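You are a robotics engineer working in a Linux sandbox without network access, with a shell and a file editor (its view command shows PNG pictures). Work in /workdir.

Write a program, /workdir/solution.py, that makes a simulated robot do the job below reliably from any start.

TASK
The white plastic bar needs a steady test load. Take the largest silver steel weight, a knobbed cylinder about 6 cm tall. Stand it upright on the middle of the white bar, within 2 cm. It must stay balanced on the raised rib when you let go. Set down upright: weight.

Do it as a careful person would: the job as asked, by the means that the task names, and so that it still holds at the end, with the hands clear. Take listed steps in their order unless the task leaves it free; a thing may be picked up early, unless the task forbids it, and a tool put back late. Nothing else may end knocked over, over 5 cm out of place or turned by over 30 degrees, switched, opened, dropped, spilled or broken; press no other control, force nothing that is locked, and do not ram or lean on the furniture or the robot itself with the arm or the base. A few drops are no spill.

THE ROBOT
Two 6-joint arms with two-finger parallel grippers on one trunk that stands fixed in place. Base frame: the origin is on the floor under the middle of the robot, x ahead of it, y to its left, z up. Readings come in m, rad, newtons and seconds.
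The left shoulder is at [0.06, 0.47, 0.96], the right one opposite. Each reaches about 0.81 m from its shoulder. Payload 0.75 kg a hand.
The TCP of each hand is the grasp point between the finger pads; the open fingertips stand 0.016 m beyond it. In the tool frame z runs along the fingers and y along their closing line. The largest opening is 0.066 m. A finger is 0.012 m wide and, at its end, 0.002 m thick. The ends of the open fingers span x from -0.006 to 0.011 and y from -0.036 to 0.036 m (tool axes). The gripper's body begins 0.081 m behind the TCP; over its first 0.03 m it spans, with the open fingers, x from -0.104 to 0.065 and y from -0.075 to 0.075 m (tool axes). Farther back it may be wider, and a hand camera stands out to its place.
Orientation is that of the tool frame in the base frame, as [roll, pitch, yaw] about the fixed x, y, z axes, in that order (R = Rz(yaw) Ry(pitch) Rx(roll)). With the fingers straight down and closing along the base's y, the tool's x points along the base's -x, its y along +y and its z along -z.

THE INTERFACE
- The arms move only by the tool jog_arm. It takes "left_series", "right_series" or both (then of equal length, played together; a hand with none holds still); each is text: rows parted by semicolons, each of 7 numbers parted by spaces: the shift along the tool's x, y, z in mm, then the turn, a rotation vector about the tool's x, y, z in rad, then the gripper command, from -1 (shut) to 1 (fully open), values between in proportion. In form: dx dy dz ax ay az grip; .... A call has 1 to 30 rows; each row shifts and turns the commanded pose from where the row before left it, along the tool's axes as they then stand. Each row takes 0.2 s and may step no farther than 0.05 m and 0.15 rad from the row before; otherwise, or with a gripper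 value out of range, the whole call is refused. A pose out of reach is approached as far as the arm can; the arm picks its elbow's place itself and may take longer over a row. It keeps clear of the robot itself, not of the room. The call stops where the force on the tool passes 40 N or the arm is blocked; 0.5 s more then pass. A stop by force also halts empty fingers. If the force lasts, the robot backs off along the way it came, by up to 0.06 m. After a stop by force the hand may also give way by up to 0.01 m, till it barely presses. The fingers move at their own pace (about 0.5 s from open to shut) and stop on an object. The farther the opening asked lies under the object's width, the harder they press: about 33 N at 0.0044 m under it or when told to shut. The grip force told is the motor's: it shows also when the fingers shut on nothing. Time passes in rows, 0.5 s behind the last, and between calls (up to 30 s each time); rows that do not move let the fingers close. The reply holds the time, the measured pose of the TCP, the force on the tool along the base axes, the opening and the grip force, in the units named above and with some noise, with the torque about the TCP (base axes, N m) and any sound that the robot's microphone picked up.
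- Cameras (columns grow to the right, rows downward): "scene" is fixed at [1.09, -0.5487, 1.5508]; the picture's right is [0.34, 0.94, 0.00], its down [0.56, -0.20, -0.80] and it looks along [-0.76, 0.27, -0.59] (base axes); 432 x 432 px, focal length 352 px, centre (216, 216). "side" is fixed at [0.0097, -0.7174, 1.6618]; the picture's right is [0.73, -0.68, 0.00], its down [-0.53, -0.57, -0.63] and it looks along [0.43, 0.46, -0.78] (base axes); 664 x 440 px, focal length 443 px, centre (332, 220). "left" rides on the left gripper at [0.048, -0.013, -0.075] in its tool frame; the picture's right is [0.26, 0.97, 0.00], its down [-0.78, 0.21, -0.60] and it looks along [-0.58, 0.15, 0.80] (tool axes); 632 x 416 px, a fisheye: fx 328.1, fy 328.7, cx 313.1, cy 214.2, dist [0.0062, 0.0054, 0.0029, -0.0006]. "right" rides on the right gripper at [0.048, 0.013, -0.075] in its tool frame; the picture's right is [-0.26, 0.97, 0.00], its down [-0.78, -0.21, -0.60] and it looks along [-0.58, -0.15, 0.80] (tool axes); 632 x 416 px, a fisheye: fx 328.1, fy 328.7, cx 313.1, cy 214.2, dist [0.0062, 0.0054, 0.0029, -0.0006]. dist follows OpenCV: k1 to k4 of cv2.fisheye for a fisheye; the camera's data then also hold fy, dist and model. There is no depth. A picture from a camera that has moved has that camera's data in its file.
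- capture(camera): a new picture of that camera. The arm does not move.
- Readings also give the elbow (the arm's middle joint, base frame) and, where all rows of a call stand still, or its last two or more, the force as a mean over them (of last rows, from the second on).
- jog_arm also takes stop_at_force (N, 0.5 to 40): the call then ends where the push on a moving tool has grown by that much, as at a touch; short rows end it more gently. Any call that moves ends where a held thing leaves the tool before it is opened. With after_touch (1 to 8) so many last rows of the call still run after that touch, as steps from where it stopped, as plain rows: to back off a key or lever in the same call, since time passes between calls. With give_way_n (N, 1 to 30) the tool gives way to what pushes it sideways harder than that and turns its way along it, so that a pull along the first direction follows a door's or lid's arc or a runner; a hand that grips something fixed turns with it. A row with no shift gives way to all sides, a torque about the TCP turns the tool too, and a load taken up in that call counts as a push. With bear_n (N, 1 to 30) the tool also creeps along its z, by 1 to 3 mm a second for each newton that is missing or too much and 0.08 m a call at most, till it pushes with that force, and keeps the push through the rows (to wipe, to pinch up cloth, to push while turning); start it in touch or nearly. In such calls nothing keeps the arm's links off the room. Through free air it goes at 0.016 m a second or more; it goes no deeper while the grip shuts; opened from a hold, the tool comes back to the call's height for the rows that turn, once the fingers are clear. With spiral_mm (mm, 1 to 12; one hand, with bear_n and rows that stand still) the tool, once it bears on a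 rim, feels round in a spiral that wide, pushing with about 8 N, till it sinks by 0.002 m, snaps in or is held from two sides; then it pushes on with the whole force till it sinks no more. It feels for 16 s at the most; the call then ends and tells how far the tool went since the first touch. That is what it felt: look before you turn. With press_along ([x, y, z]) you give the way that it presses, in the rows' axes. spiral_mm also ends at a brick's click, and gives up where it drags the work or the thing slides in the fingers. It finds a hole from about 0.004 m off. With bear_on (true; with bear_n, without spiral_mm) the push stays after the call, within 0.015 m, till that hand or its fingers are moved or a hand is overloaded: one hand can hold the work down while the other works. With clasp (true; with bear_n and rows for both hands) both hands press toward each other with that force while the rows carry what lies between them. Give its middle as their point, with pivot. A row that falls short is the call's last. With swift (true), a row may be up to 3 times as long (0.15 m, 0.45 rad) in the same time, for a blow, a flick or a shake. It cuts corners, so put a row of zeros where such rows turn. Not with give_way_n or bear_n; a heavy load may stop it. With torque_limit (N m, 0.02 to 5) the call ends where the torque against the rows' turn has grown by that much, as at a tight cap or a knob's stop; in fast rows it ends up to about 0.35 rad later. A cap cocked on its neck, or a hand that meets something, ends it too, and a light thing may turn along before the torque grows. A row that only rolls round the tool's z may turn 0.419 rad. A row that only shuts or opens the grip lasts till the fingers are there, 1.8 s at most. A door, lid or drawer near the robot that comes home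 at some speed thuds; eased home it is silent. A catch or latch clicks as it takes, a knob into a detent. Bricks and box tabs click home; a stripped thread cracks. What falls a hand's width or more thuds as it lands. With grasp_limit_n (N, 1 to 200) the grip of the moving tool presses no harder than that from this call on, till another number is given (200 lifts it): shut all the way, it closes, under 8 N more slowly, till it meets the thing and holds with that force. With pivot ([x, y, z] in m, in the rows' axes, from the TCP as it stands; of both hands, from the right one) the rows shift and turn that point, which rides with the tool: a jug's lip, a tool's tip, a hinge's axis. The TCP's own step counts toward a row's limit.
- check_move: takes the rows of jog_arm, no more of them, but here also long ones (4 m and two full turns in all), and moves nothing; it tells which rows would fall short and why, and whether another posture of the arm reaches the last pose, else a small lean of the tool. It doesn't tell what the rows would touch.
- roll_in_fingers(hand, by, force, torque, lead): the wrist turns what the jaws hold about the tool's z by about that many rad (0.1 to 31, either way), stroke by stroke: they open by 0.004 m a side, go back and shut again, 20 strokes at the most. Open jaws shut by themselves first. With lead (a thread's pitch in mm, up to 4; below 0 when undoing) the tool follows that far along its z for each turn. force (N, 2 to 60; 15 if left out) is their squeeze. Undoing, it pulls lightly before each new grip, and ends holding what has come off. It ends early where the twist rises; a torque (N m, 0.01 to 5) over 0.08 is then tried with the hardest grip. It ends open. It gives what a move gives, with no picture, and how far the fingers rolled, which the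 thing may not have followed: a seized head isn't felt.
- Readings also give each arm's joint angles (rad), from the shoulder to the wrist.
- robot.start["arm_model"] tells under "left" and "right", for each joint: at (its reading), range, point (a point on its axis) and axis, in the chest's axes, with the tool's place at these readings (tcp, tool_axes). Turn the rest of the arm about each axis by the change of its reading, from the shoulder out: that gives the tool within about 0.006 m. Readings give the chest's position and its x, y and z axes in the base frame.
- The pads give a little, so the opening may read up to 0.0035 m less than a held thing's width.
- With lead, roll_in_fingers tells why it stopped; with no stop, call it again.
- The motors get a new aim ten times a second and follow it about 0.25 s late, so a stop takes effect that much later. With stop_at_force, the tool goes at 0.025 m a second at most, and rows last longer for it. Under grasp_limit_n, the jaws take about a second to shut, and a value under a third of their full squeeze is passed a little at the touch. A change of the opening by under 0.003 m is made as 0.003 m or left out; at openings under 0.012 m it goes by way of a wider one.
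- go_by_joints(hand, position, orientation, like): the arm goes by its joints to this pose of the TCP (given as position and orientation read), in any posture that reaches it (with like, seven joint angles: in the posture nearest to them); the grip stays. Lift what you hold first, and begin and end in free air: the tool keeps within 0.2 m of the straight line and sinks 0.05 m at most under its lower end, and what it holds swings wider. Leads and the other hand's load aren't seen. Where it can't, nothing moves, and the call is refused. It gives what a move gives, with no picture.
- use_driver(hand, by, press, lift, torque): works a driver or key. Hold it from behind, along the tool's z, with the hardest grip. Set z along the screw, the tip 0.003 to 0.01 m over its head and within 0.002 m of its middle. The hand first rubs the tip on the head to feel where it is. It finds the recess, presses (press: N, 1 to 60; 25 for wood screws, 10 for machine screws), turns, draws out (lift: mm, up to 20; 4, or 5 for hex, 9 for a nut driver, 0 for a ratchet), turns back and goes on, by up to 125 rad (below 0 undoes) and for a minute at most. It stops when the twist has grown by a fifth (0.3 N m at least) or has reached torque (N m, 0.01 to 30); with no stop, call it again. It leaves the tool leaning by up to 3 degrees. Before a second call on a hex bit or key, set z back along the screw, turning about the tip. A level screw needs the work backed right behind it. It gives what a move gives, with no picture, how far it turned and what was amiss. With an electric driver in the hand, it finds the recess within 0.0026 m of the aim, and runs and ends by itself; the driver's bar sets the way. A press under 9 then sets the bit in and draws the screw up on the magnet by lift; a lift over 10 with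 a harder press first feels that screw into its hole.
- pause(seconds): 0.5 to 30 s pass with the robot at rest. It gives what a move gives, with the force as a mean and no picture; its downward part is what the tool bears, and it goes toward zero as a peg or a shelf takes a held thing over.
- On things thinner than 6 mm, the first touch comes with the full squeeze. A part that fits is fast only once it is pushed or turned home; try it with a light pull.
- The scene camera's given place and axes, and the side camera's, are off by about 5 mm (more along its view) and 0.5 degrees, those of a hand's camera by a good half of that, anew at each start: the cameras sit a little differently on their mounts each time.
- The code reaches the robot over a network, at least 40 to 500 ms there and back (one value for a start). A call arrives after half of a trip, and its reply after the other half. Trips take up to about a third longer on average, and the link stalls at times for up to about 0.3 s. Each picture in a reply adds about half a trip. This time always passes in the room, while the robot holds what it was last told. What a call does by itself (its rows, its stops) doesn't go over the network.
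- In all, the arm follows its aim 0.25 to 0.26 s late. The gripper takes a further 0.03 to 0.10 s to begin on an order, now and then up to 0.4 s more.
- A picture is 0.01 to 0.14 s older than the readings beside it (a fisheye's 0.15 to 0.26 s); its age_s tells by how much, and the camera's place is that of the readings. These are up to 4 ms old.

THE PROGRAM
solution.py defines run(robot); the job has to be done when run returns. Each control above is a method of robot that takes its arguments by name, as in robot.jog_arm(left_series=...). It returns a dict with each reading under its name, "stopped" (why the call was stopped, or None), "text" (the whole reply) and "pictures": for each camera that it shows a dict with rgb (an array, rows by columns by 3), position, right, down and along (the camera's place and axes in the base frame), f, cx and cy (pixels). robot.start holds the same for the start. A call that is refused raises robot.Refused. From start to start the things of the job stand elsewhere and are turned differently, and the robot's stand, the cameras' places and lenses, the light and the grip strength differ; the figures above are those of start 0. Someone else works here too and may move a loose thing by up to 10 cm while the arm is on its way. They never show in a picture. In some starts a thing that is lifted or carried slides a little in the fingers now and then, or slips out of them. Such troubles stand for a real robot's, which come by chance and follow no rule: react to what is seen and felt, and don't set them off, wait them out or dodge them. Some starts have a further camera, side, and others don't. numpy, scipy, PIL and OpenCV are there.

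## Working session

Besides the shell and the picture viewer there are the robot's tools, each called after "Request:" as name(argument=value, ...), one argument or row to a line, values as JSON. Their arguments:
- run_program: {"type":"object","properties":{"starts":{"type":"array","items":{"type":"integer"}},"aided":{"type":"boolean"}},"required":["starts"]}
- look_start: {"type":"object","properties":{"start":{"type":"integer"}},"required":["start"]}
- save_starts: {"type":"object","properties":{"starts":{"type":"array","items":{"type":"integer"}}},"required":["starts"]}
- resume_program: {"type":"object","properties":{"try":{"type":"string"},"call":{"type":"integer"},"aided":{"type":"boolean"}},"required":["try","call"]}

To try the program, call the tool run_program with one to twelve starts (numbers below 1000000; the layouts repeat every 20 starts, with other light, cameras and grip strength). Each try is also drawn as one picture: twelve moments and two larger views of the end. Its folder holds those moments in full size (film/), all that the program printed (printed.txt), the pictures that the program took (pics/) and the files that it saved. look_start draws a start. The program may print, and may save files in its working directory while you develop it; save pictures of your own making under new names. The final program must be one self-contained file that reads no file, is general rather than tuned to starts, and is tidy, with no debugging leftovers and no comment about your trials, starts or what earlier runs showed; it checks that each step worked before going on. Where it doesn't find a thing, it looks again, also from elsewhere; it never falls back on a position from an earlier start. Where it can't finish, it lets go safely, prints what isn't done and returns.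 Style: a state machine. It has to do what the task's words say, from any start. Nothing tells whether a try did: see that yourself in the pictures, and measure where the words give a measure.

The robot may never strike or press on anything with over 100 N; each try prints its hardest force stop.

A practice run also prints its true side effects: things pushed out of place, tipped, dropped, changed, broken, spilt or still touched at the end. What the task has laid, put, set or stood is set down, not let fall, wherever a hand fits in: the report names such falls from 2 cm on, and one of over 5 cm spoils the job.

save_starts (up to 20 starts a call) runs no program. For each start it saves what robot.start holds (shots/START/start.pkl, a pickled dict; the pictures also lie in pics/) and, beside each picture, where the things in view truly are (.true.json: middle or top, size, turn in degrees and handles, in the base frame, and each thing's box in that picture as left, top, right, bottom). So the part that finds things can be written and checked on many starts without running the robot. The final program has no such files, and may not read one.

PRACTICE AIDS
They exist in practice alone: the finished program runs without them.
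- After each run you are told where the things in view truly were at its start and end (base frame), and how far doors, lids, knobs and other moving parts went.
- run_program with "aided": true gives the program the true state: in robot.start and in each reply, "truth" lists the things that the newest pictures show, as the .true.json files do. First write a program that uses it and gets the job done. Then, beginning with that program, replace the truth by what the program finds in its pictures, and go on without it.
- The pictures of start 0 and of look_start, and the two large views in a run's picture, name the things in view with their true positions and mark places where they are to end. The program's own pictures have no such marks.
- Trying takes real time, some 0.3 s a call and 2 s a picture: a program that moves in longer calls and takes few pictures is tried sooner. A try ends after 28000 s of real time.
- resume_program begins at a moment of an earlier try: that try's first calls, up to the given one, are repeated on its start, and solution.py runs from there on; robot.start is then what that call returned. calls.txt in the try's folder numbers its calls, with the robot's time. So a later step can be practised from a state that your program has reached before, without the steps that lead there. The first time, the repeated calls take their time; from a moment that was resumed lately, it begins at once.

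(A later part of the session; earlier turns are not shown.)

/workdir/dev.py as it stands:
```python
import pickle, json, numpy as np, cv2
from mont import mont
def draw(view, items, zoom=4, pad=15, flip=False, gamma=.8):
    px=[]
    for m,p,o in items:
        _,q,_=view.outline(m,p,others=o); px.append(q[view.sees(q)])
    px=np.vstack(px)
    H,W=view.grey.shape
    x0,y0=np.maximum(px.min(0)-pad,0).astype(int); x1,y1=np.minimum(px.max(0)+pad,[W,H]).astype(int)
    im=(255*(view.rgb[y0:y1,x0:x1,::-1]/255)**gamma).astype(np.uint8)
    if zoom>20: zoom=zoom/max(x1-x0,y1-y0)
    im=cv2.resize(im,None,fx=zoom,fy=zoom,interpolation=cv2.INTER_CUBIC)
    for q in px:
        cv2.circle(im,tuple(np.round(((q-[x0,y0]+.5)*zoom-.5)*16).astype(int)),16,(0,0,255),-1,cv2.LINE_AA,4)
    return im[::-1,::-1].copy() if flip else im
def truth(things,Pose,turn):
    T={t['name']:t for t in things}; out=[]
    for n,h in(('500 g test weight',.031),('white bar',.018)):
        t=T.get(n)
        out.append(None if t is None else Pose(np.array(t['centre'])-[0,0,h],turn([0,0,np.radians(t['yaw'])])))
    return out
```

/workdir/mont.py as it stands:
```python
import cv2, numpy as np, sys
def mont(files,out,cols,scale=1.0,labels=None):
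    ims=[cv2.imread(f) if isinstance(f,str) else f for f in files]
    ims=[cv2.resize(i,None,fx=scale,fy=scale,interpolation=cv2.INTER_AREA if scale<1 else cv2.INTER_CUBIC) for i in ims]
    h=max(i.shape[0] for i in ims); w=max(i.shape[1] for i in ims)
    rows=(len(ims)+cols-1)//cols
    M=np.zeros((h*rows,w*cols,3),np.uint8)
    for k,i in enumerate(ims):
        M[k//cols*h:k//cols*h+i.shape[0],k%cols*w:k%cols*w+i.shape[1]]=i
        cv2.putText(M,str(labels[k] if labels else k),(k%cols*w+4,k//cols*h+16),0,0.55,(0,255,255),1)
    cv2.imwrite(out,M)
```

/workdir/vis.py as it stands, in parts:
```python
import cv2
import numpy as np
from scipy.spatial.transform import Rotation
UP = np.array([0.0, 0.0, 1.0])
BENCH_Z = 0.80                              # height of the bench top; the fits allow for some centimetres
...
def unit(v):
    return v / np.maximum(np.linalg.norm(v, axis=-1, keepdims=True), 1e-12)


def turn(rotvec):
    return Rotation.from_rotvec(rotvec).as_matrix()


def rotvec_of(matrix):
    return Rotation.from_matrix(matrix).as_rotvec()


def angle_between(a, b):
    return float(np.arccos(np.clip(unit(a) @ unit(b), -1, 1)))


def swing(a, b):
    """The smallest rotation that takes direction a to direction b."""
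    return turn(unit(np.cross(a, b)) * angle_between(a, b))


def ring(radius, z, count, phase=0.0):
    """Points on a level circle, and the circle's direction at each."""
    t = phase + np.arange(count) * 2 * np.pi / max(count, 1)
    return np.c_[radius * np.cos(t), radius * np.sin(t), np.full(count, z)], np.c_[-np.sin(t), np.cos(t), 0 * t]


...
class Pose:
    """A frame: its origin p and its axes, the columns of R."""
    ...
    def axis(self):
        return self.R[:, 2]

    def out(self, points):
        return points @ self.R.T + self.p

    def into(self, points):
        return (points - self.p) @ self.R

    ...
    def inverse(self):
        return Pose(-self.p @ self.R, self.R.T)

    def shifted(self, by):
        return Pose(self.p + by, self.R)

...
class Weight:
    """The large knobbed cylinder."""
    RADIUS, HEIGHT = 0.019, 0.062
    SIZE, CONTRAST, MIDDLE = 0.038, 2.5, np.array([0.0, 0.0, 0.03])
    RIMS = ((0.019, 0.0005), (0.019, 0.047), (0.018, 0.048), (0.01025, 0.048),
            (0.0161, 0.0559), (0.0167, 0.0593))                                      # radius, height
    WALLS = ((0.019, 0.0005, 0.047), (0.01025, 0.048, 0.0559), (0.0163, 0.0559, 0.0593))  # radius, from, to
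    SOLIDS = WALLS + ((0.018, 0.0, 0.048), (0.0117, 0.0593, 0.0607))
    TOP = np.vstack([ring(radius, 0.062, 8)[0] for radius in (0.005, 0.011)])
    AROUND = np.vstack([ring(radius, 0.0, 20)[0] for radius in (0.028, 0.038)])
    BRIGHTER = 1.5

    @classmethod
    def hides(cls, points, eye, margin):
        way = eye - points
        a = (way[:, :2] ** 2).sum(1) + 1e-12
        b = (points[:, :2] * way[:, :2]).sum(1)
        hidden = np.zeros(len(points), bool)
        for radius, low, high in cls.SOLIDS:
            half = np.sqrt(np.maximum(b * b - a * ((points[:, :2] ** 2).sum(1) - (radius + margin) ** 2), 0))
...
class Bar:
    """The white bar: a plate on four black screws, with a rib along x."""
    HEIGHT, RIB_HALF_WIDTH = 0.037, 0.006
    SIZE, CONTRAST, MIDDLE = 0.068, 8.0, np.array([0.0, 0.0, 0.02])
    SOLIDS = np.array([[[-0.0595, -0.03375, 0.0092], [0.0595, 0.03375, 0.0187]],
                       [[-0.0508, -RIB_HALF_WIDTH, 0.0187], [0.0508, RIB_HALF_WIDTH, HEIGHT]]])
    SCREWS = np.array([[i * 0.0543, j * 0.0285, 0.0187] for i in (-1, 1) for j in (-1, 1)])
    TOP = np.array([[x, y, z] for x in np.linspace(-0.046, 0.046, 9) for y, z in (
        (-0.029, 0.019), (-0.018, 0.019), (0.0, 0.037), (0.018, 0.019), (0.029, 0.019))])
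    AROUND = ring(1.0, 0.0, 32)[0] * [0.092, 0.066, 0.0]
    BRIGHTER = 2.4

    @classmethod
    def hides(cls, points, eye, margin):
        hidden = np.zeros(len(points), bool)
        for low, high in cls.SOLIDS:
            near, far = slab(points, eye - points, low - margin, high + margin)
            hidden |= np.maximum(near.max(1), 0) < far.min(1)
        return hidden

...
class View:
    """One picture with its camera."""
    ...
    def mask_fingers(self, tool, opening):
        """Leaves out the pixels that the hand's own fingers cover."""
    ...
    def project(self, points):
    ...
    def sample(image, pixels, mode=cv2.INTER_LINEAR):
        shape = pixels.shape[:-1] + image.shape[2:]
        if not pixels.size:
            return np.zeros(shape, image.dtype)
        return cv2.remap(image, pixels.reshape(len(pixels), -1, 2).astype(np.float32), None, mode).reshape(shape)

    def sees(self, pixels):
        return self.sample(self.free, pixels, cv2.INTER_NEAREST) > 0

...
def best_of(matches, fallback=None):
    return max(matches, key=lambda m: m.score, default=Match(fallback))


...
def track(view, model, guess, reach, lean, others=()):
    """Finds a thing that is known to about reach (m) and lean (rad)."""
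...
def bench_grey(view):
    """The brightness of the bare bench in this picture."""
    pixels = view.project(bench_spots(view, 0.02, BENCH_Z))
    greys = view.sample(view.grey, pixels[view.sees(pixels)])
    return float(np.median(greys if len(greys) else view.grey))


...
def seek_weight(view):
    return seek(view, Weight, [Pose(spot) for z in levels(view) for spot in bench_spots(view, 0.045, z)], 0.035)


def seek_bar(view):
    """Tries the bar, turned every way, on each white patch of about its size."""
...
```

View /workdir/v/t1_005_start18.png

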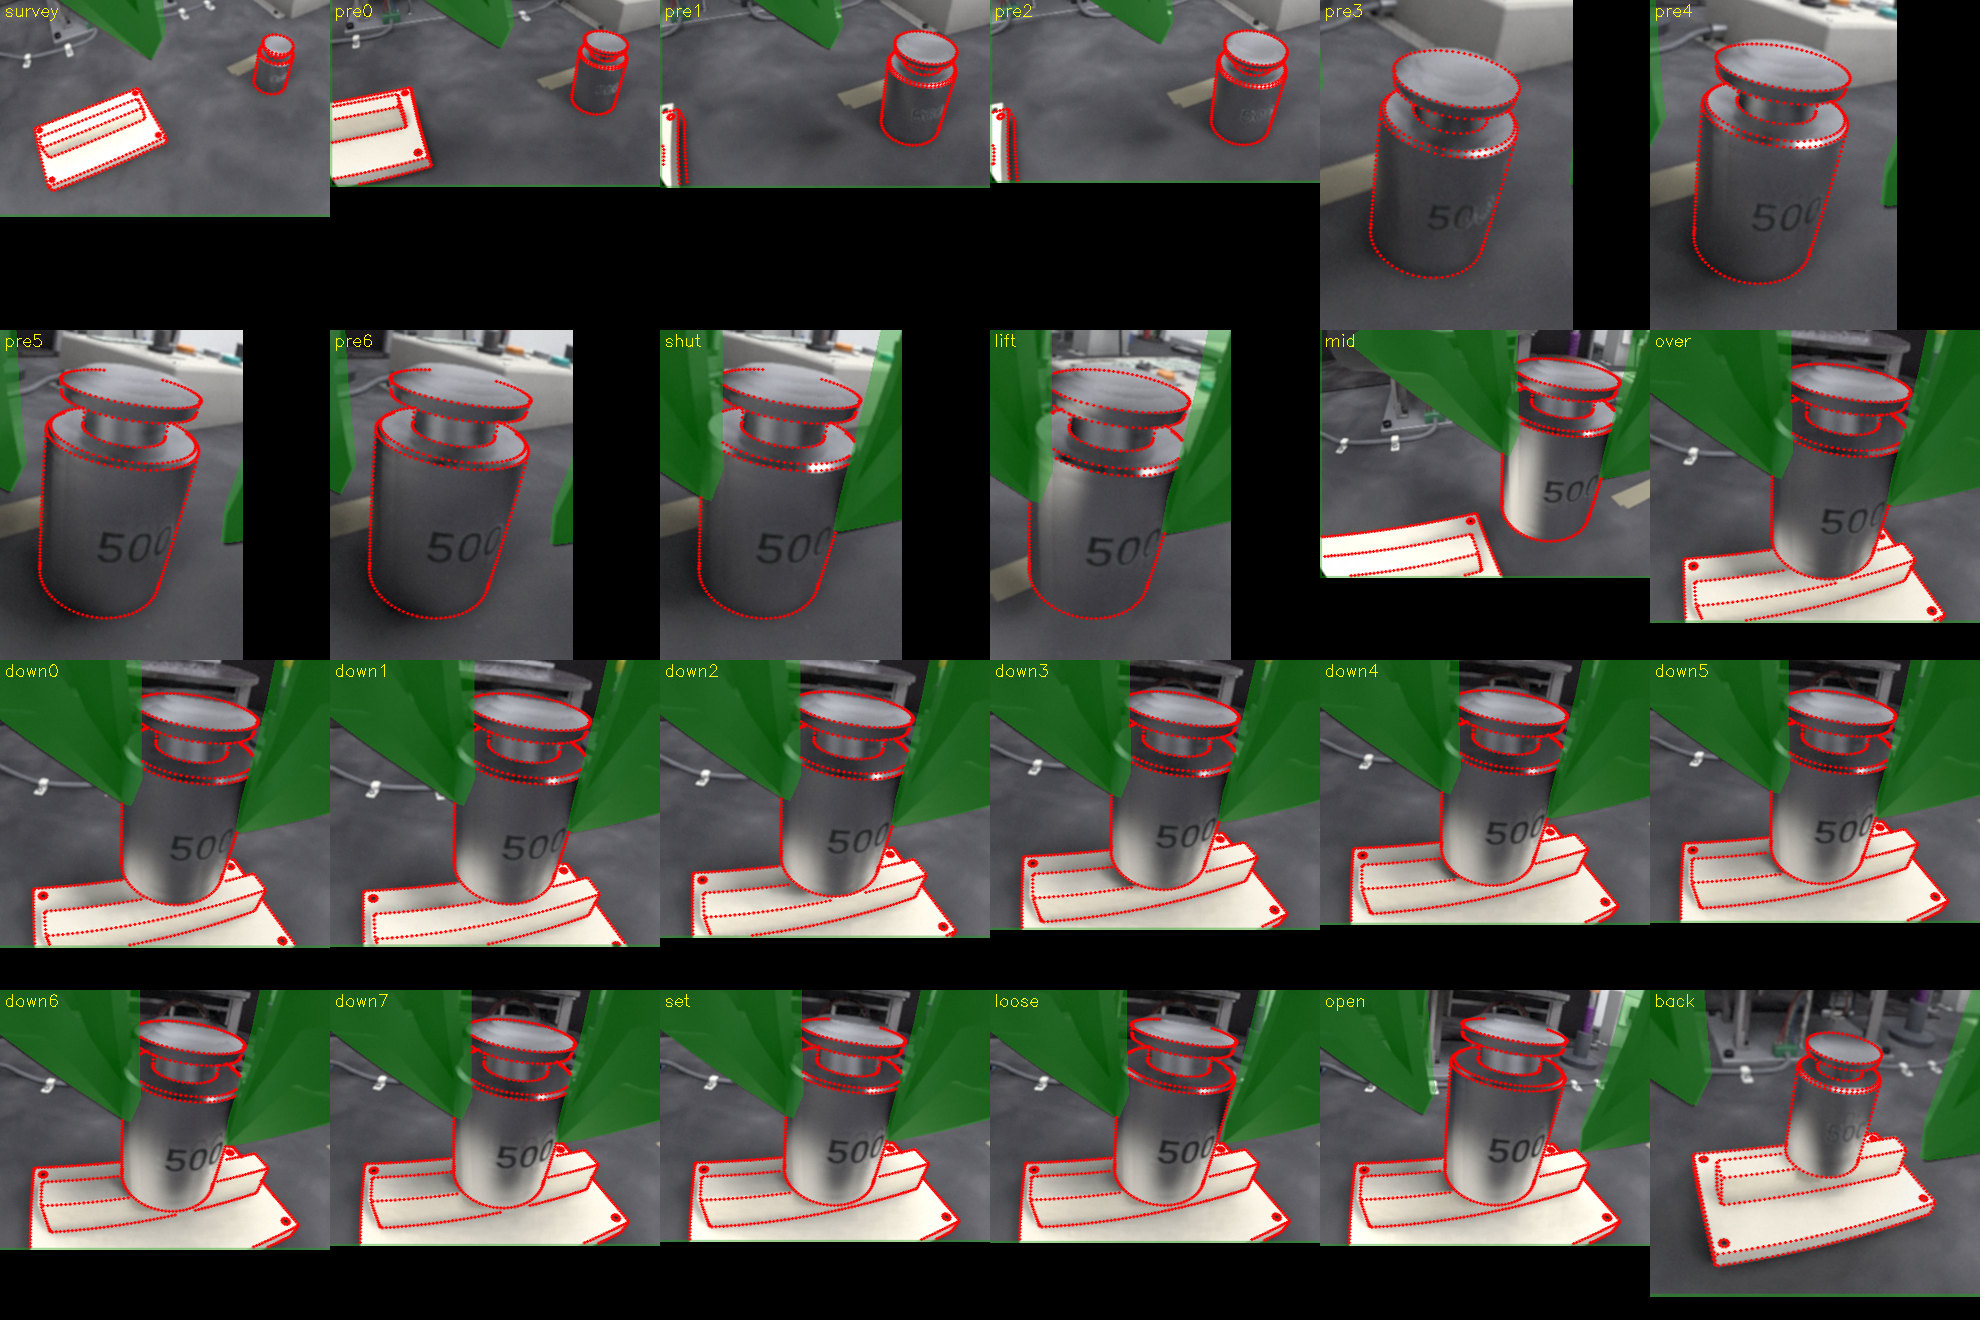

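```bash
cd /workdir && sed -i '/view.dbg=/d' vis.py && cat > job.py <<'E'


def follow(view, model, guess, reach, others=()):
    """Tracks a thing close up, more widely if it is not clearly where it was. None if it is not there."""
    match = track(view, model, guess, reach, 0.03, others)
    for wider, lean in ((0.012, 0.08), (0.035, 0.16)):
        if match.score < model.CLEAR:
            other = track(view, model, guess, reach + wider, lean, others)
            match = other if other.score > match.score + 0.04 else match
    return match.pose if match.score >= model.LIKELY and match.seen > 0.25 else None


def agreed(sightings, refuted):
    """The pose that the matches of several pictures bear out best together, or None."""
    matches = [m for found in sightings for m in found if all(apart(m.pose.p, place) > 0.04 for place in refuted)]
    best, support = None, 0.12
    for match in matches:
        near = [m for m in matches if apart(m.pose.p, match.pose.p) < 0.03]
        votes = np.array([max(m.score - 0.36, 1e-3) for m in near])
        if votes.sum() > support:
            best = Pose(np.average([m.pose.p for m in near], 0, votes), best_of(near).pose.R)
            support = votes.sum()
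    return None if best is None else Pose(best.p, swing(best.axis, UP) @ best.R)


def is_bare(views, spot):
    """Whether some picture shows nothing but bench for 5 cm around the spot."""
    disc = spot + np.vstack([ring(radius, 0.0, 16)[0] for radius in np.linspace(0.01, 0.05, 5)])
    for view, bench in views:
        pixels = view.project(disc)
        greys = view.sample(view.grey, pixels)
        if view.sees(pixels).all() and np.ptp(greys) < 0.35 * bench and abs(greys.mean() - bench) < 0.25 * bench:
            return True
    return False


# ---------------------------------------------------------------- the arms

class Hindered(Exception):
    """A move ended early."""


class Arm:
    """One arm. Its joints are soft, so each move adds what is still missing to the commanded pose."""

    OPEN = 0.066

    def __init__(self, robot, side):
        self.robot, self.side = robot, side
        model = robot.start["arm_model"][side]
        chest = Pose(robot.start["chest position"], np.transpose(robot.start["chest axes"]))
        chain = chest.out(np.array([model["point"][1], model["point"][3], model["point"][5], model["tcp"]]))
        self.shoulder = chain[0]
        self.upper_arm, self.forearm, self.hand = np.linalg.norm(np.diff(chain, axis=0), axis=1)
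        self.trim = np.eye(3)       # turns the orientation that is read into the one that the camera shows
        self.lead = np.eye(3)       # turns the wanted orientation into the one to command
        self.note(robot.start)
        self.aim, self.grip = self.reading, self.opening

    def note(self, reply):
        orientation = Rotation.from_euler("xyz", reply[self.side + "_orientation"]).as_matrix()
        self.reading = Pose(reply[self.side + "_position"], orientation)
        self.opening = reply[self.side + "_grip_width"]

    @property
    def pose(self):
        return Pose(self.reading.p, self.trim @ self.reading.R)

    @property
    def holds(self):
        return self.grip == 0 and self.opening > 0.012

    def bearing(self, point):
        return np.arctan2(*(point - self.shoulder)[1::-1])

    def tool_at(self, point, pitch, swerve=0.0):
        """The fingers point away from the shoulder, pitch off straight down and swerve to the left."""
        heading = turn((self.bearing(point) + swerve) * UP)
        return Pose(point, heading @ turn([0.0, np.pi - pitch, 0.0]))

    def posture(self, tool):
        """How far the wrist is from the shoulder at this pose, and how much it is bent."""
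        line = tool.p - self.hand * tool.axis - self.shoulder
        stretch = np.linalg.norm(line)
        cosine = (stretch ** 2 + self.forearm ** 2 - self.upper_arm ** 2) / (2 * stretch * self.forearm)
        forearm = turn(unit(np.cross(UP, line)) * np.arccos(min(cosine, 1.0))) @ line
        return stretch, angle_between(forearm, tool.axis)

    def path(self, start, end, step, twist):
        """Poses from start to end that sweep round the shoulder."""
        sweep = wrapped(self.bearing(end.p) - self.bearing(start.p)) * UP
        unswept = end.turned(turn(-sweep), self.shoulder)
        rest = rotvec_of(start.R.T @ unswept.R)
        length = np.linalg.norm(unswept.p - start.p) + np.linalg.norm(sweep) * apart(end.p, self.shoulder)
        count = int(max(length / step, (np.linalg.norm(rest) + np.linalg.norm(sweep)) / twist)) + 1
        return [Pose(start.p + t * (unswept.p - start.p), start.R @ turn(t * rest)).turned(turn(t * sweep), self.shoulder)
                for t in np.arange(1, count + 1) / count]

    def play(self, poses):
        while poses:
            rows = []
            for pose in poses[:30]:
                change, self.aim = self.aim.inverse() @ pose, pose
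                row = [*(1000 * change.p), *rotvec_of(change.R), np.clip(2 * self.grip / self.OPEN - 1, -1, 1)]
                rows.append(" ".join(f"{number:.5f}" for number in row))
            poses = poses[30:]
            reply = self.robot.jog_arm(**{self.side + "_series": ";".join(rows)})
            self.note(reply)
            if reply["stopped"] or "out of reach" in reply["text"]:
                self.aim = self.reading
                raise Hindered(reply["stopped"] or "a pose is out of reach")

    def move(self, goal, speed=0.08):
        target = Pose(self.aim.p + goal.p - self.reading.p, goal.R @ self.lead)
        self.play(self.path(self.aim, target, 0.2 * speed, 0.08) + [target])

    def shift(self, by, speed=0.08):
        self.move(Pose(self.reading.p + by, self.aim.R @ self.lead.T), speed)

    def rise_to(self, height):
        for _ in range(4):
            if self.reading.p[2] < height - 0.004:
                self.shift((height - self.reading.p[2] + 0.004) * UP)

    def set_grip(self, opening):
        self.grip = opening
        self.play([self.aim] * 4)

    def correct(self, rotation):
        """From the next move on the hand is turned by this much more."""
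        self.lead = self.pose.R.T @ rotation @ self.pose.R @ self.lead

    def look(self):
        view = View(self.robot.capture(camera=self.side)["pictures"][self.side])
        view.camera = view.camera.turned(self.trim, self.reading.p)
        view.mask_fingers(self.pose, self.opening)
        return view

    def level_by(self, upright):
        """Trims the hand's orientation so that this thing stands upright; gives the change of frame."""
        change = swing(upright.axis, UP)
        self.trim = change @ self.trim
        return Pose(np.zeros(3)).turned(change, self.reading.p)


# ---------------------------------------------------------------- planning

GRASP_HEIGHT = 0.035        # of the fingers over the weight's underside
CARRY_GAP = 0.018           # of the weight's underside over the rib
TRAVEL_Z = BENCH_Z + 0.20
EASY_STRETCH = 0.53         # nearer to a straight elbow, the joints' friction reads as a collision
LEAST_BEND = np.radians(10)  # a straight wrist can't follow a path
STATIONS = ((0.10, 0.07, 0.02), (0.04, 0.055, 0.006), (0.022, 0.03, 0.006),
            (0.01, 0.012, 0.005), (0.0, 0.0, 0.003))    # back from and above the grasp, and how exactly


class Stance:
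    """An arm and the way its hand is turned while it handles the weight."""

    def __init__(self, arm, pitch, swerve):
        self.arm, self.pitch, self.swerve = arm, pitch, swerve

    def tool(self, base, back=0.0, up=0.0):
        """The pose that grips a weight standing at base, or one back from and above it."""
        grasp = self.arm.tool_at(base + GRASP_HEIGHT * UP, self.pitch, self.swerve)
        return grasp.shifted(up * UP - back * unit(grasp.axis * [1, 1, 0]))

    def strain(self, start, end, bar):
        """The arm's largest stretch in taking the weight from start to end; infinite if that can't be done."""
        carry_z = bar.p[2] + Bar.HEIGHT + CARRY_GAP
        poses = [self.tool(base, back, up) for base in (start, end) for back, up, _ in STATIONS]
        poses += [self.tool(np.r_[(start + t * (end - start))[:2], carry_z]) for t in np.linspace(0, 1, 6)]
        stretches, bends = np.transpose([self.arm.posture(pose) for pose in poses])
        heel = bar.into(self.tool(start).out(np.array([0.065, 0.0, -0.09])))
        fouls_bar = np.all(np.abs(heel) < [0.09, 0.05, Bar.HEIGHT + 0.015])
        return np.inf if fouls_bar or bends.min() < LEAST_BEND else stretches.max()


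def best_stance(arms, start, end, bar):
    """The easiest way to take the weight from start to end, and its strain."""
    stances = [Stance(arm, np.radians(pitch), np.radians(swerve))
               for arm in arms for pitch in range(30, 51, 5) for swerve in (0, -12, 12, -20, 20)]
    return min(((s, s.strain(start, end, bar)) for s in stances),
               key=lambda pair: max(pair[1], 0.49) + 0.03 * (pair[0].pitch + abs(pair[0].swerve)))


# ---------------------------------------------------------------- the job

class State(enum.Enum):
    SURVEY = "find the weight and the bar"
    PLAN = "choose an arm"
    APPROACH = "bring the fingers round the weight"
    GRASP = "grip the weight"
    CARRY = "carry the weight"
    LOWER = "lower the weight onto the rib"
    SET_ASIDE = "stand the weight on the bench"
    RELEASE = "let go of the weight"
    CHECK = "see that the weight stays on the rib"
    RECOVER = "get the hand clear"
    DONE = "done"
    GIVE_UP = "give up"


class Job:
    """The state machine: each state is the method of its name, which gives the next state."""

    VISITS = 10

    def __init__(self, robot):
        self.robot = robot
        self.arms = [Arm(robot, "left"), Arm(robot, "right")]
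        self.fixed_cameras = [name for name in robot.start["pictures"] if name not in ("left", "right")]
        self.stance = Stance(self.arms[0], 0.0, 0.0)
        self.weight = self.bar = None
        self.held = None            # the weight's pose in the tool frame
        self.origin = None          # where the weight was picked up
        self.stopover = None        # where the weight is left for the other arm
        self.refuted = []           # places where a close look showed no weight
        self.bar_doubt = 0.03

    @property
    def arm(self):
        return self.stance.arm

    @property
    def seat(self):
        return self.bar.out(Bar.HEIGHT * UP)

    def run(self):
        state, visits = State.SURVEY, collections.Counter()
        while state not in (State.DONE, State.GIVE_UP):
            visits[state] += 1
            self.last = state
            try:
                state = getattr(self, state.name.lower())() if visits[state] <= self.VISITS else State.GIVE_UP
            except (Hindered, self.robot.Refused) as reason:
                print(f"Hindered while trying to {state.value}: {reason}")
                state = State.RECOVER
        if state is State.DONE:
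            print("The weight stands on the middle of the rib.")
        else:
            self.give_up()

    # -------- seeing

    def fixed_views(self):
        return [View(self.robot.capture(camera=name)["pictures"][name]) for name in self.fixed_cameras]

    def see_standing_weight(self, reach):
        """Looks at the weight on the bench with the hand's camera."""
        view = self.arm.look()
        weight = follow(view, Weight, self.weight, reach)
        if weight is None or angle_between(weight.axis, UP) > 0.2 or abs(weight.p[2] - self.weight.p[2]) > reach + 0.01:
            return False
        self.weight = self.arm.level_by(weight) @ weight
        return True

    def see_held_weight(self, view):
        weight = follow(view, Weight, self.arm.pose @ self.held, 0.004) if self.arm.holds else None
        if weight is not None:
            self.weight, self.held = weight, self.arm.pose.inverse() @ weight
        return weight is not None

    def see_bar(self, view):
        bar = follow(view, Bar, self.bar, self.bar_doubt, [(Weight, self.weight)])
        if bar is None or angle_between(bar.axis, UP) > 0.15:
            return False
        change = self.arm.level_by(bar)
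        self.bar, self.weight, self.bar_doubt = change @ bar, change @ self.weight, 0.005
        return True

    # -------- moving

    def park(self, arm, bearing=0.0, reach=0.30):
        point = np.r_[arm.shoulder[:2] + reach * np.array([np.cos(bearing), np.sin(bearing)]), TRAVEL_Z + 0.08]
        if np.linalg.norm(arm.reading.p - point) > 0.04:
            arm.rise_to(min(TRAVEL_Z, arm.reading.p[2] + 0.06))
            arm.move(arm.tool_at(point, 0.0), 0.18)

    def carry_to(self, base, speed=0.07):
        """Moves the hand so that the held weight's underside comes to base."""
        turned = self.stance.tool(base).R
        sweep = turn(wrapped(self.arm.bearing(base) - self.arm.bearing(self.weight.p)) * UP)
        self.arm.move(Pose(base + sweep @ (self.arm.pose.p - self.weight.p), turned), speed)
        self.weight = self.arm.pose @ self.held

    def back_off(self):
        self.arm.shift(0.06 * UP - 0.06 * unit(self.arm.pose.axis * [1, 1, 0]), 0.05)

    # -------- the states

    def survey(self):
        """Tries the fixed cameras first, then the hands' cameras too, from one lookout after another."""
        for lookout in (None, 0.0, 0.7, 1.2, -0.5):
            views = []
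            if lookout is not None:
                for arm in self.arms:
                    self.park(arm, -np.sign(arm.shoulder[1]) * lookout)
                    views.append(arm.look())
            views += self.fixed_views()
            bar = agreed([seek_bar(view) for view in views], [])
            weight = agreed([seek_weight(view) for view in views], self.refuted)
            if bar is not None and weight is not None:
                self.weight, self.bar, self.bar_doubt = weight, bar, 0.03
                return State.PLAN
        print("The weight or the bar is not to be found.")
        return State.GIVE_UP

    def plan(self):
        """One arm does it all if it can; else it takes the weight to where the other arm reaches well."""
        self.stance, strain = best_stance(self.arms, self.weight.p, self.seat, self.bar)
        self.stopover = None
        if strain > EASY_STRETCH:
            views = [(view, bench_grey(view)) for view in self.fixed_views()]
            for spot in self.bar.p + np.vstack([ring(radius, 0.0, 36)[0] for radius in (0.12, 0.15)]):
                if apart(spot, self.weight.p) < apart(self.bar.p, self.weight.p) and is_bare(views, spot):
                    first, there = best_stance(self.arms, self.weight.p, spot, self.bar)
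                    onward = best_stance(self.arms, spot, self.seat, self.bar)[1]
                    if max(there, onward) < strain:
                        self.stance, self.stopover, strain = first, spot, max(there, onward)
        if strain > self.arm.upper_arm + self.arm.forearm - 0.02:
            print("The weight or the bar is out of reach.")
            return State.GIVE_UP
        for arm in self.arms:
            if arm is not self.arm:
                self.park(arm)
        return State.APPROACH

    def approach(self):
        """Goes in by short steps and looks after each, as the weight may be moved at any time."""
        arm = self.arm
        arm.set_grip(Arm.OPEN)
        first = self.stance.tool(self.weight.p, *STATIONS[0][:2])
        arm.rise_to(first.p[2])
        if apart(arm.pose.p, first.p) > 0.12:
            arm.move(first.shifted((TRAVEL_Z - first.p[2]) * UP), 0.15)
        doubt = 0.03
        for back, up, tolerance in STATIONS:
            for _ in range(4):
                before, expected = arm.pose.p, self.weight.p
                arm.move(self.stance.tool(self.weight.p, back, up))
                doubt = max(doubt, 0.004 + 0.12 * np.linalg.norm(arm.pose.p - before))
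                if not self.see_standing_weight(doubt):
                    return State.RECOVER
                if apart(self.weight.p, expected) > doubt + 0.008:
                    return State.RECOVER
                doubt = 0.0
                goal = self.stance.tool(self.weight.p, back, up)
                if up > 0.05:
                    arm.correct(0.0 * np.eye(3) + goal.R @ arm.pose.R.T)
                if np.linalg.norm(goal.p - arm.pose.p) < tolerance:
                    break
        return State.GRASP if np.linalg.norm(goal.p - arm.pose.p) < 0.007 else State.RECOVER

    def grasp(self):
        self.origin = self.weight.p
        self.held = self.arm.pose.inverse() @ self.weight
        self.arm.set_grip(0.0)
        on_body = abs(self.arm.opening - 2 * Weight.RADIUS) < 0.003
        if on_body and self.see_held_weight(self.arm.look()) and angle_between(self.weight.axis, UP) < 0.15:
            return State.CARRY
        self.arm.set_grip(Arm.OPEN)
        return State.RECOVER

    def carry(self):
        """Lifts the weight over the rib's height and takes it across, looking at weight and bar on the way."""
        height = self.origin[2] + Bar.HEIGHT + CARRY_GAP
        for _ in range(8):
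            self.arm.rise_to(self.arm.pose.p[2] + height - self.weight.p[2])
            view = self.arm.look()
            if not self.see_held_weight(view):
                return State.RECOVER
            goal = self.seat if self.stopover is None else self.stopover
            bar_seen = self.stopover is None and apart(goal, self.weight.p) < 0.13 and self.see_bar(view)
            if bar_seen:
                goal, height = self.seat, self.seat[2] + CARRY_GAP
            way = (goal - self.weight.p) * [1, 1, 0]
            left = np.linalg.norm(way)
            if left < 0.012:
                if self.stopover is not None:
                    return State.SET_ASIDE
                return State.LOWER if bar_seen else State.RECOVER
            step = left if left < 0.13 else left - 0.10
            self.carry_to(self.weight.p + step * unit(way))
            self.bar_doubt = max(self.bar_doubt, 0.005 + 0.12 * step)
        return State.RECOVER

    def lower(self):
        """Steers the weight's middle over the rib's middle line while it sinks."""
        arm = self.arm
        for _ in range(40):
            view = arm.look()
            if not (self.see_held_weight(view) and self.see_bar(view)):
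                return State.RECOVER
            along, across, _ = self.bar.into(self.weight.out(Weight.MIDDLE))
            gap, tilt = self.weight.p[2] - self.seat[2], angle_between(self.weight.axis, UP)
            miss = -self.bar.R @ [along, across, 0.0]
            if gap < 0.0006 + Weight.RADIUS * tilt:
                if abs(across) < 0.002 and abs(along) < 0.01 and tilt < 0.09:
                    arm.shift(-0.004 * UP)
                    return State.RELEASE
                arm.rise_to(arm.pose.p[2] + 0.012)
                continue
            if tilt > 0.045 and 0.008 < gap < 0.02:
                arm.correct(swing(self.weight.axis, UP))
            sink = np.clip(0.4 * gap, 0.002, 0.012)
            if abs(across) > 0.001 + 0.3 * gap or abs(along) > 0.005 + 0.3 * gap:
                sink = 0.0
            self.carry_to(self.weight.p + 0.8 * miss - sink * UP)
        return State.RECOVER

    def set_aside(self):
        """Lowers the weight until the hand no longer follows, which is where the bench bears it."""
        arm, lost = self.arm, 0.0
        self.weight = arm.pose @ self.held
        for _ in range(30):
            gap, before = self.weight.p[2] - self.origin[2], arm.pose.p[2]
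            sink = np.clip(0.5 * gap, 0.004, 0.015)
            self.carry_to(self.weight.p - sink * UP)
            sunk = before - arm.pose.p[2]
            lost = lost + sink - sunk if gap < 0.015 and sunk < 0.4 * sink else 0.0
            if lost > 0.007 or not arm.holds:
                break
        arm.set_grip(Arm.OPEN)
        self.back_off()
        return State.PLAN if self.see_standing_weight(0.015) else State.SURVEY

    def release(self):
        """Loosens the grip a little first, so that a weight that starts to tip can be caught again."""
        arm = self.arm
        self.weight = arm.pose @ self.held
        arm.set_grip(arm.opening + 0.005)
        if not self.stands_on_rib(0.005):
            arm.set_grip(0.0)
            return State.RECOVER
        arm.set_grip(Arm.OPEN)
        self.back_off()
        return State.CHECK

    def stands_on_rib(self, doubt):
        view = self.arm.look()
        weight = follow(view, Weight, self.weight, doubt)
        if weight is None:
            return False
        self.weight, self.bar_doubt = weight, doubt
        if not self.see_bar(view):
            return False
        along, across, height = self.bar.into(self.weight.p)
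        return (abs(along) < 0.015 and abs(across) < 0.004 and abs(height - Bar.HEIGHT) < 0.004
                and angle_between(self.weight.axis, UP) < 0.06)

    def check(self):
        self.robot.pause(seconds=2.0)
        if not self.stands_on_rib(0.015):
            return State.RECOVER
        self.park(self.arm)
        return State.DONE

    def recover(self):
        arm = self.arm
        if arm.holds:
            self.weight = arm.pose @ self.held
            return State.CARRY
        arm.set_grip(Arm.OPEN)
        arm.rise_to(BENCH_Z + 0.14)
        return State.SURVEY

    def give_up(self):
        print(f"Not done: the weight does not stand on the rib; failed to {self.last.value}.")


def run(robot):
    Job(robot).run()
E
python3 - <<'E'
s=open('/workdir/vis.py').read()
s=s.replace("import cv2\n","import collections\nimport enum\n\nimport cv2\n",1)
s=s.replace('''def turn(rotvec):''','''def apart(a, b):
    """The level distance between two points."""
    return float(np.linalg.norm((a - b)[:2]))


def wrapped(angle):
    return (angle + np.pi) % (2 * np.pi) - np.pi


def turn(rotvec):''',1)
s=s.replace("    BRIGHTER = 1.5\n","    BRIGHTER, LIKELY, CLEAR = 1.5, 0.42, 0.52\n").replace("    BRIGHTER = 2.4\n","    BRIGHTER, LIKELY, CLEAR = 2.4, 0.45, 0.62\n")
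open('/workdir/vis.py','w').write(s)
E
cat > tail.py <<'E'


# ==== practice logging
import pickle as _pk, time as _tm
_T=[];_P=[];_S={}
def _o(*a): _T.append(' '.join(map(str,a)))
def _mm(v): return (np.asarray(v)*1000).round(1).tolist()
class _Robot:
    def __init__(s,r): s.r=r; s.start=r.start; s.Refused=r.Refused; s.truth(r.start)
    def truth(s,rep):
        for t in rep.get('truth') or []:
            if t['name']=='500 g test weight': _S['w']=np.array(t['centre']);_S['t']=t.get('tilt')
            if t['name']=='white bar': _S['b']=np.array(t['centre']);_S['y']=t.get('yaw')
    def capture(s,camera):
        rep=s.r.capture(camera=camera); s.truth(rep); _S['n']=_S.get('n',0)+1
        _P.append(dict(cam=camera,pic=rep['pictures'][camera],truth=rep.get('truth'),calls=[]))
        _o('  pic',len(_P)-1,camera,'call',_S['n'],*(['TRUE w',_S['w'],'tilt',_S['t'],'w-seat',((_S['w']-_S['b'])*1000-[0,0,50]).round().tolist(),'bar',_S['b'],_S['y']] if rep.get('truth') else []))
        return rep
    def __getattr__(s,n):
        f=getattr(s.r,n)
        def g(**k):
            rep=f(**k); _S['n']=_S.get('n',0)+1; _S['rep']=rep
            for l in rep.get('text','').split('\n'):
                if 'reach' in l or 'sound' in l or 'heard' in l or 'stopped' in l or 'thud' in l: _o('  !!',l)
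            return rep
        return g
def _wrap(owner,name,after):
    f=owner[name] if isinstance(owner,dict) else getattr(owner,name)
    def g(*a,**k):
        r=None
        try:
            r=f(*a,**k); return r
        finally: after(r,*a,**k)
    if isinstance(owner,dict): owner[name]=g
    else: setattr(owner,name,g)
def _moved(r,a,goal,*x):
    rep=_S['rep']; s,b=a.posture(a.reading)
    _o('  move',a.side[0],'t',rep['clock'],'at',a.reading.p.round(3).tolist(),'miss',_mm(a.reading.p-goal.p),'lead',_mm(a.aim.p-a.reading.p),'rot',np.degrees(rotvec_of(a.pose.R@goal.R.T)).round(1).tolist(),'st %.3f bend %.0f'%(s,np.degrees(b)),'F',np.round(rep[a.side+'_contact_force']).tolist(),'w',a.opening,'j',np.round(rep[a.side+'_joint angles'][4:],2).tolist())
_wrap(Arm,'move',_moved)
_wrap(Arm,'set_grip',lambda r,a,o:_o('  grip',round(o,4),'->',a.opening,_S['rep'][a.side+'_grip_force']))
def _looked(v,a):
    _P[-1].update(camera=(v.camera.p,v.camera.R),tool=(a.pose.p,a.pose.R),opening=a.opening); v.n=len(_P)-1
_wrap(Arm,'look',_looked)
def _tracked(m,view,model,guess,reach,lean,others=()):
    if _S.get('seek'): return
    _o('    track',model.__name__,'reach %.3f lean %.2f score %.2f seen %.2f'%(reach,lean,m.score,m.seen),'shift',_mm(m.pose.p-guess.p),'turn %.1f'%np.degrees(angle_between(m.pose.axis,guess.axis)))
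    if hasattr(view,'n'): _P[view.n]['calls'].append((model.__name__,(guess.p,guess.R),reach,lean,(m.pose.p,m.pose.R),m.score))
_wrap(globals(),'track',_tracked)
def _seekwrap(f):
    def g(view,model,*a,**k):
        _S['seek']=1; r=f(view,model,*a,**k); _S['seek']=0
        _o('    seek',model.__name__,[(round(m.score,2),m.pose.p.round(3).tolist()) for m in r[:3]]); return r
    return g
seek=_seekwrap(seek)
def _barseen(r,j,view):
    if r: _o('    rel',_mm(j.bar.into(j.weight.out(Weight.MIDDLE))-[0,0,.067]),'tilt %.1f'%np.degrees(angle_between(j.weight.axis,UP)),'trim',np.degrees(rotvec_of(j.arm.trim)).round(1).tolist())
_wrap(Job,'see_bar',_barseen)
_wrap(Job,'see_held_weight',lambda r,j,v:r and _o('    held',_mm(j.held.out(GRASP_HEIGHT*UP)),'axis',j.held.axis.round(3).tolist()))
_SEQ=[]
def _state(r,j,n=None):
    _SEQ.append(n); x=''
    if n=='plan': x='%s pitch %.0f swerve %.0f stop %s'%(j.arm.side,np.degrees(j.stance.pitch),np.degrees(j.stance.swerve),None if j.stopover is None else j.stopover.round(3)); _SEQ[-1]+='(%s%.0f/%.0f%s)'%(j.arm.side[0],np.degrees(j.stance.pitch),np.degrees(j.stance.swerve),'' if j.stopover is None else ' relay')
    _o('STATE',n,'->',r,x)
for _s in State:
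    if hasattr(Job,_s.name.lower()) : _wrap(Job,_s.name.lower(),lambda r,j,n=_s.name.lower():_state(r,j,n))
def run(robot):
    try: Job(_Robot(robot)).run()
    finally:
        open('out.txt','w').write('\n'.join(_T)); _pk.dump(_P,open('log.pkl','wb')); print(' '.join(_SEQ))
E
cat > build.sh <<'E'
#!/bin/sh
cd /workdir; cat vis.py job.py > src.py
if [ "$1" = final ]; then cp src.py solution.py; else cat src.py tail.py > solution.py; fi
python3 -c "import solution"
E
chmod +x build.sh; ./build.sh; cat > p1.py <<'E'
from src import *
import pickle,json,time
from dev import truth
class R: pass
for s in range(20):
    r=R(); r.start=pickle.load(open(f'shots/{s}/start.pkl','rb'))
    r.capture=lambda camera: r.start
    th=json.load(open(f'shots/{s}/pics/000_scene.true.json'))['things']; w,b=truth(th,Pose,turn)
    j=Job(r); j.weight,j.bar=w,b; j.park=lambda a:None; t=time.time()
    st0,sn=best_stance(j.arms,w.p,j.seat,b)
    x=j.plan()
    print(s,'single %.3f'%sn,j.arm.side,np.degrees([j.stance.pitch,j.stance.swerve]).round(),None if j.stopover is None else ((j.stopover-b.p).round(3),round(j.stance.strain(w.p,j.stopover,b),3),round(best_stance(j.arms,j.stopover,j.seat,b)[1],3)),'%.1fs'%(time.time()-t))
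E
OMP_NUM_THREADS=1 python3 p1.py
```

```text
0 single 0.591 right [35.  0.] (array([-0.115, -0.096,  0.   ]), np.float64(0.483), np.float64(0.481)) 1.8s
1 single 0.529 right [ 50. -12.] None 0.1s
2 single 0.529 right [ 50. -12.] None 0.1s
3 single 0.529 right [ 50. -12.] None 0.1s
4 single 0.529 right [ 50. -12.] None 0.1s
5 single 0.489 right [ 50. -12.] None 0.1s
6 single 0.529 right [ 50. -12.] None 0.1s
7 single 0.538 right [40.  0.] (array([-0.115, -0.096,  0.   ]), np.float64(0.478), np.float64(0.468)) 2.0s
8 single 0.538 right [40.  0.] (array([-0.115, -0.096,  0.   ]), np.float64(0.478), np.float64(0.468)) 1.4s
9 single 0.529 right [ 50. -12.] None 0.1s
10 single 0.529 right [ 50. -12.] None 0.1s
11 single 0.570 right [ 50. -12.] (array([-0.096, -0.115,  0.   ]), np.float64(0.48), np.float64(0.48)) 1.9s
12 single 0.559 right [35.  0.] (array([-0.077, -0.092,  0.   ]), np.float64(0.479), np.float64(0.482)) 1.8s
13 single 0.538 right [40.  0.] (array([-0.115, -0.096,  0.   ]), np.float64(0.478), np.float64(0.468)) 2.0s
14 single 0.520 right [ 50. -12.] None 0.1s
15 single 0.509 left [ 50. -12.] None 0.1s
16 single 0.509 left [ 50. -12.] None 0.1s
17 single 0.529 right [ 50. -12.] None 0.1s
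18 single 0.482 left [ 45. -12.] None 0.1s
19 single 0.529 right [ 50. -12.] None 0.1s
```

```bash
cd /workdir && sed -i 's/^EASY_STRETCH = 0.53 /EASY_STRETCH = 0.545/' job.py && ./build.sh
```

```text
(no output)
```

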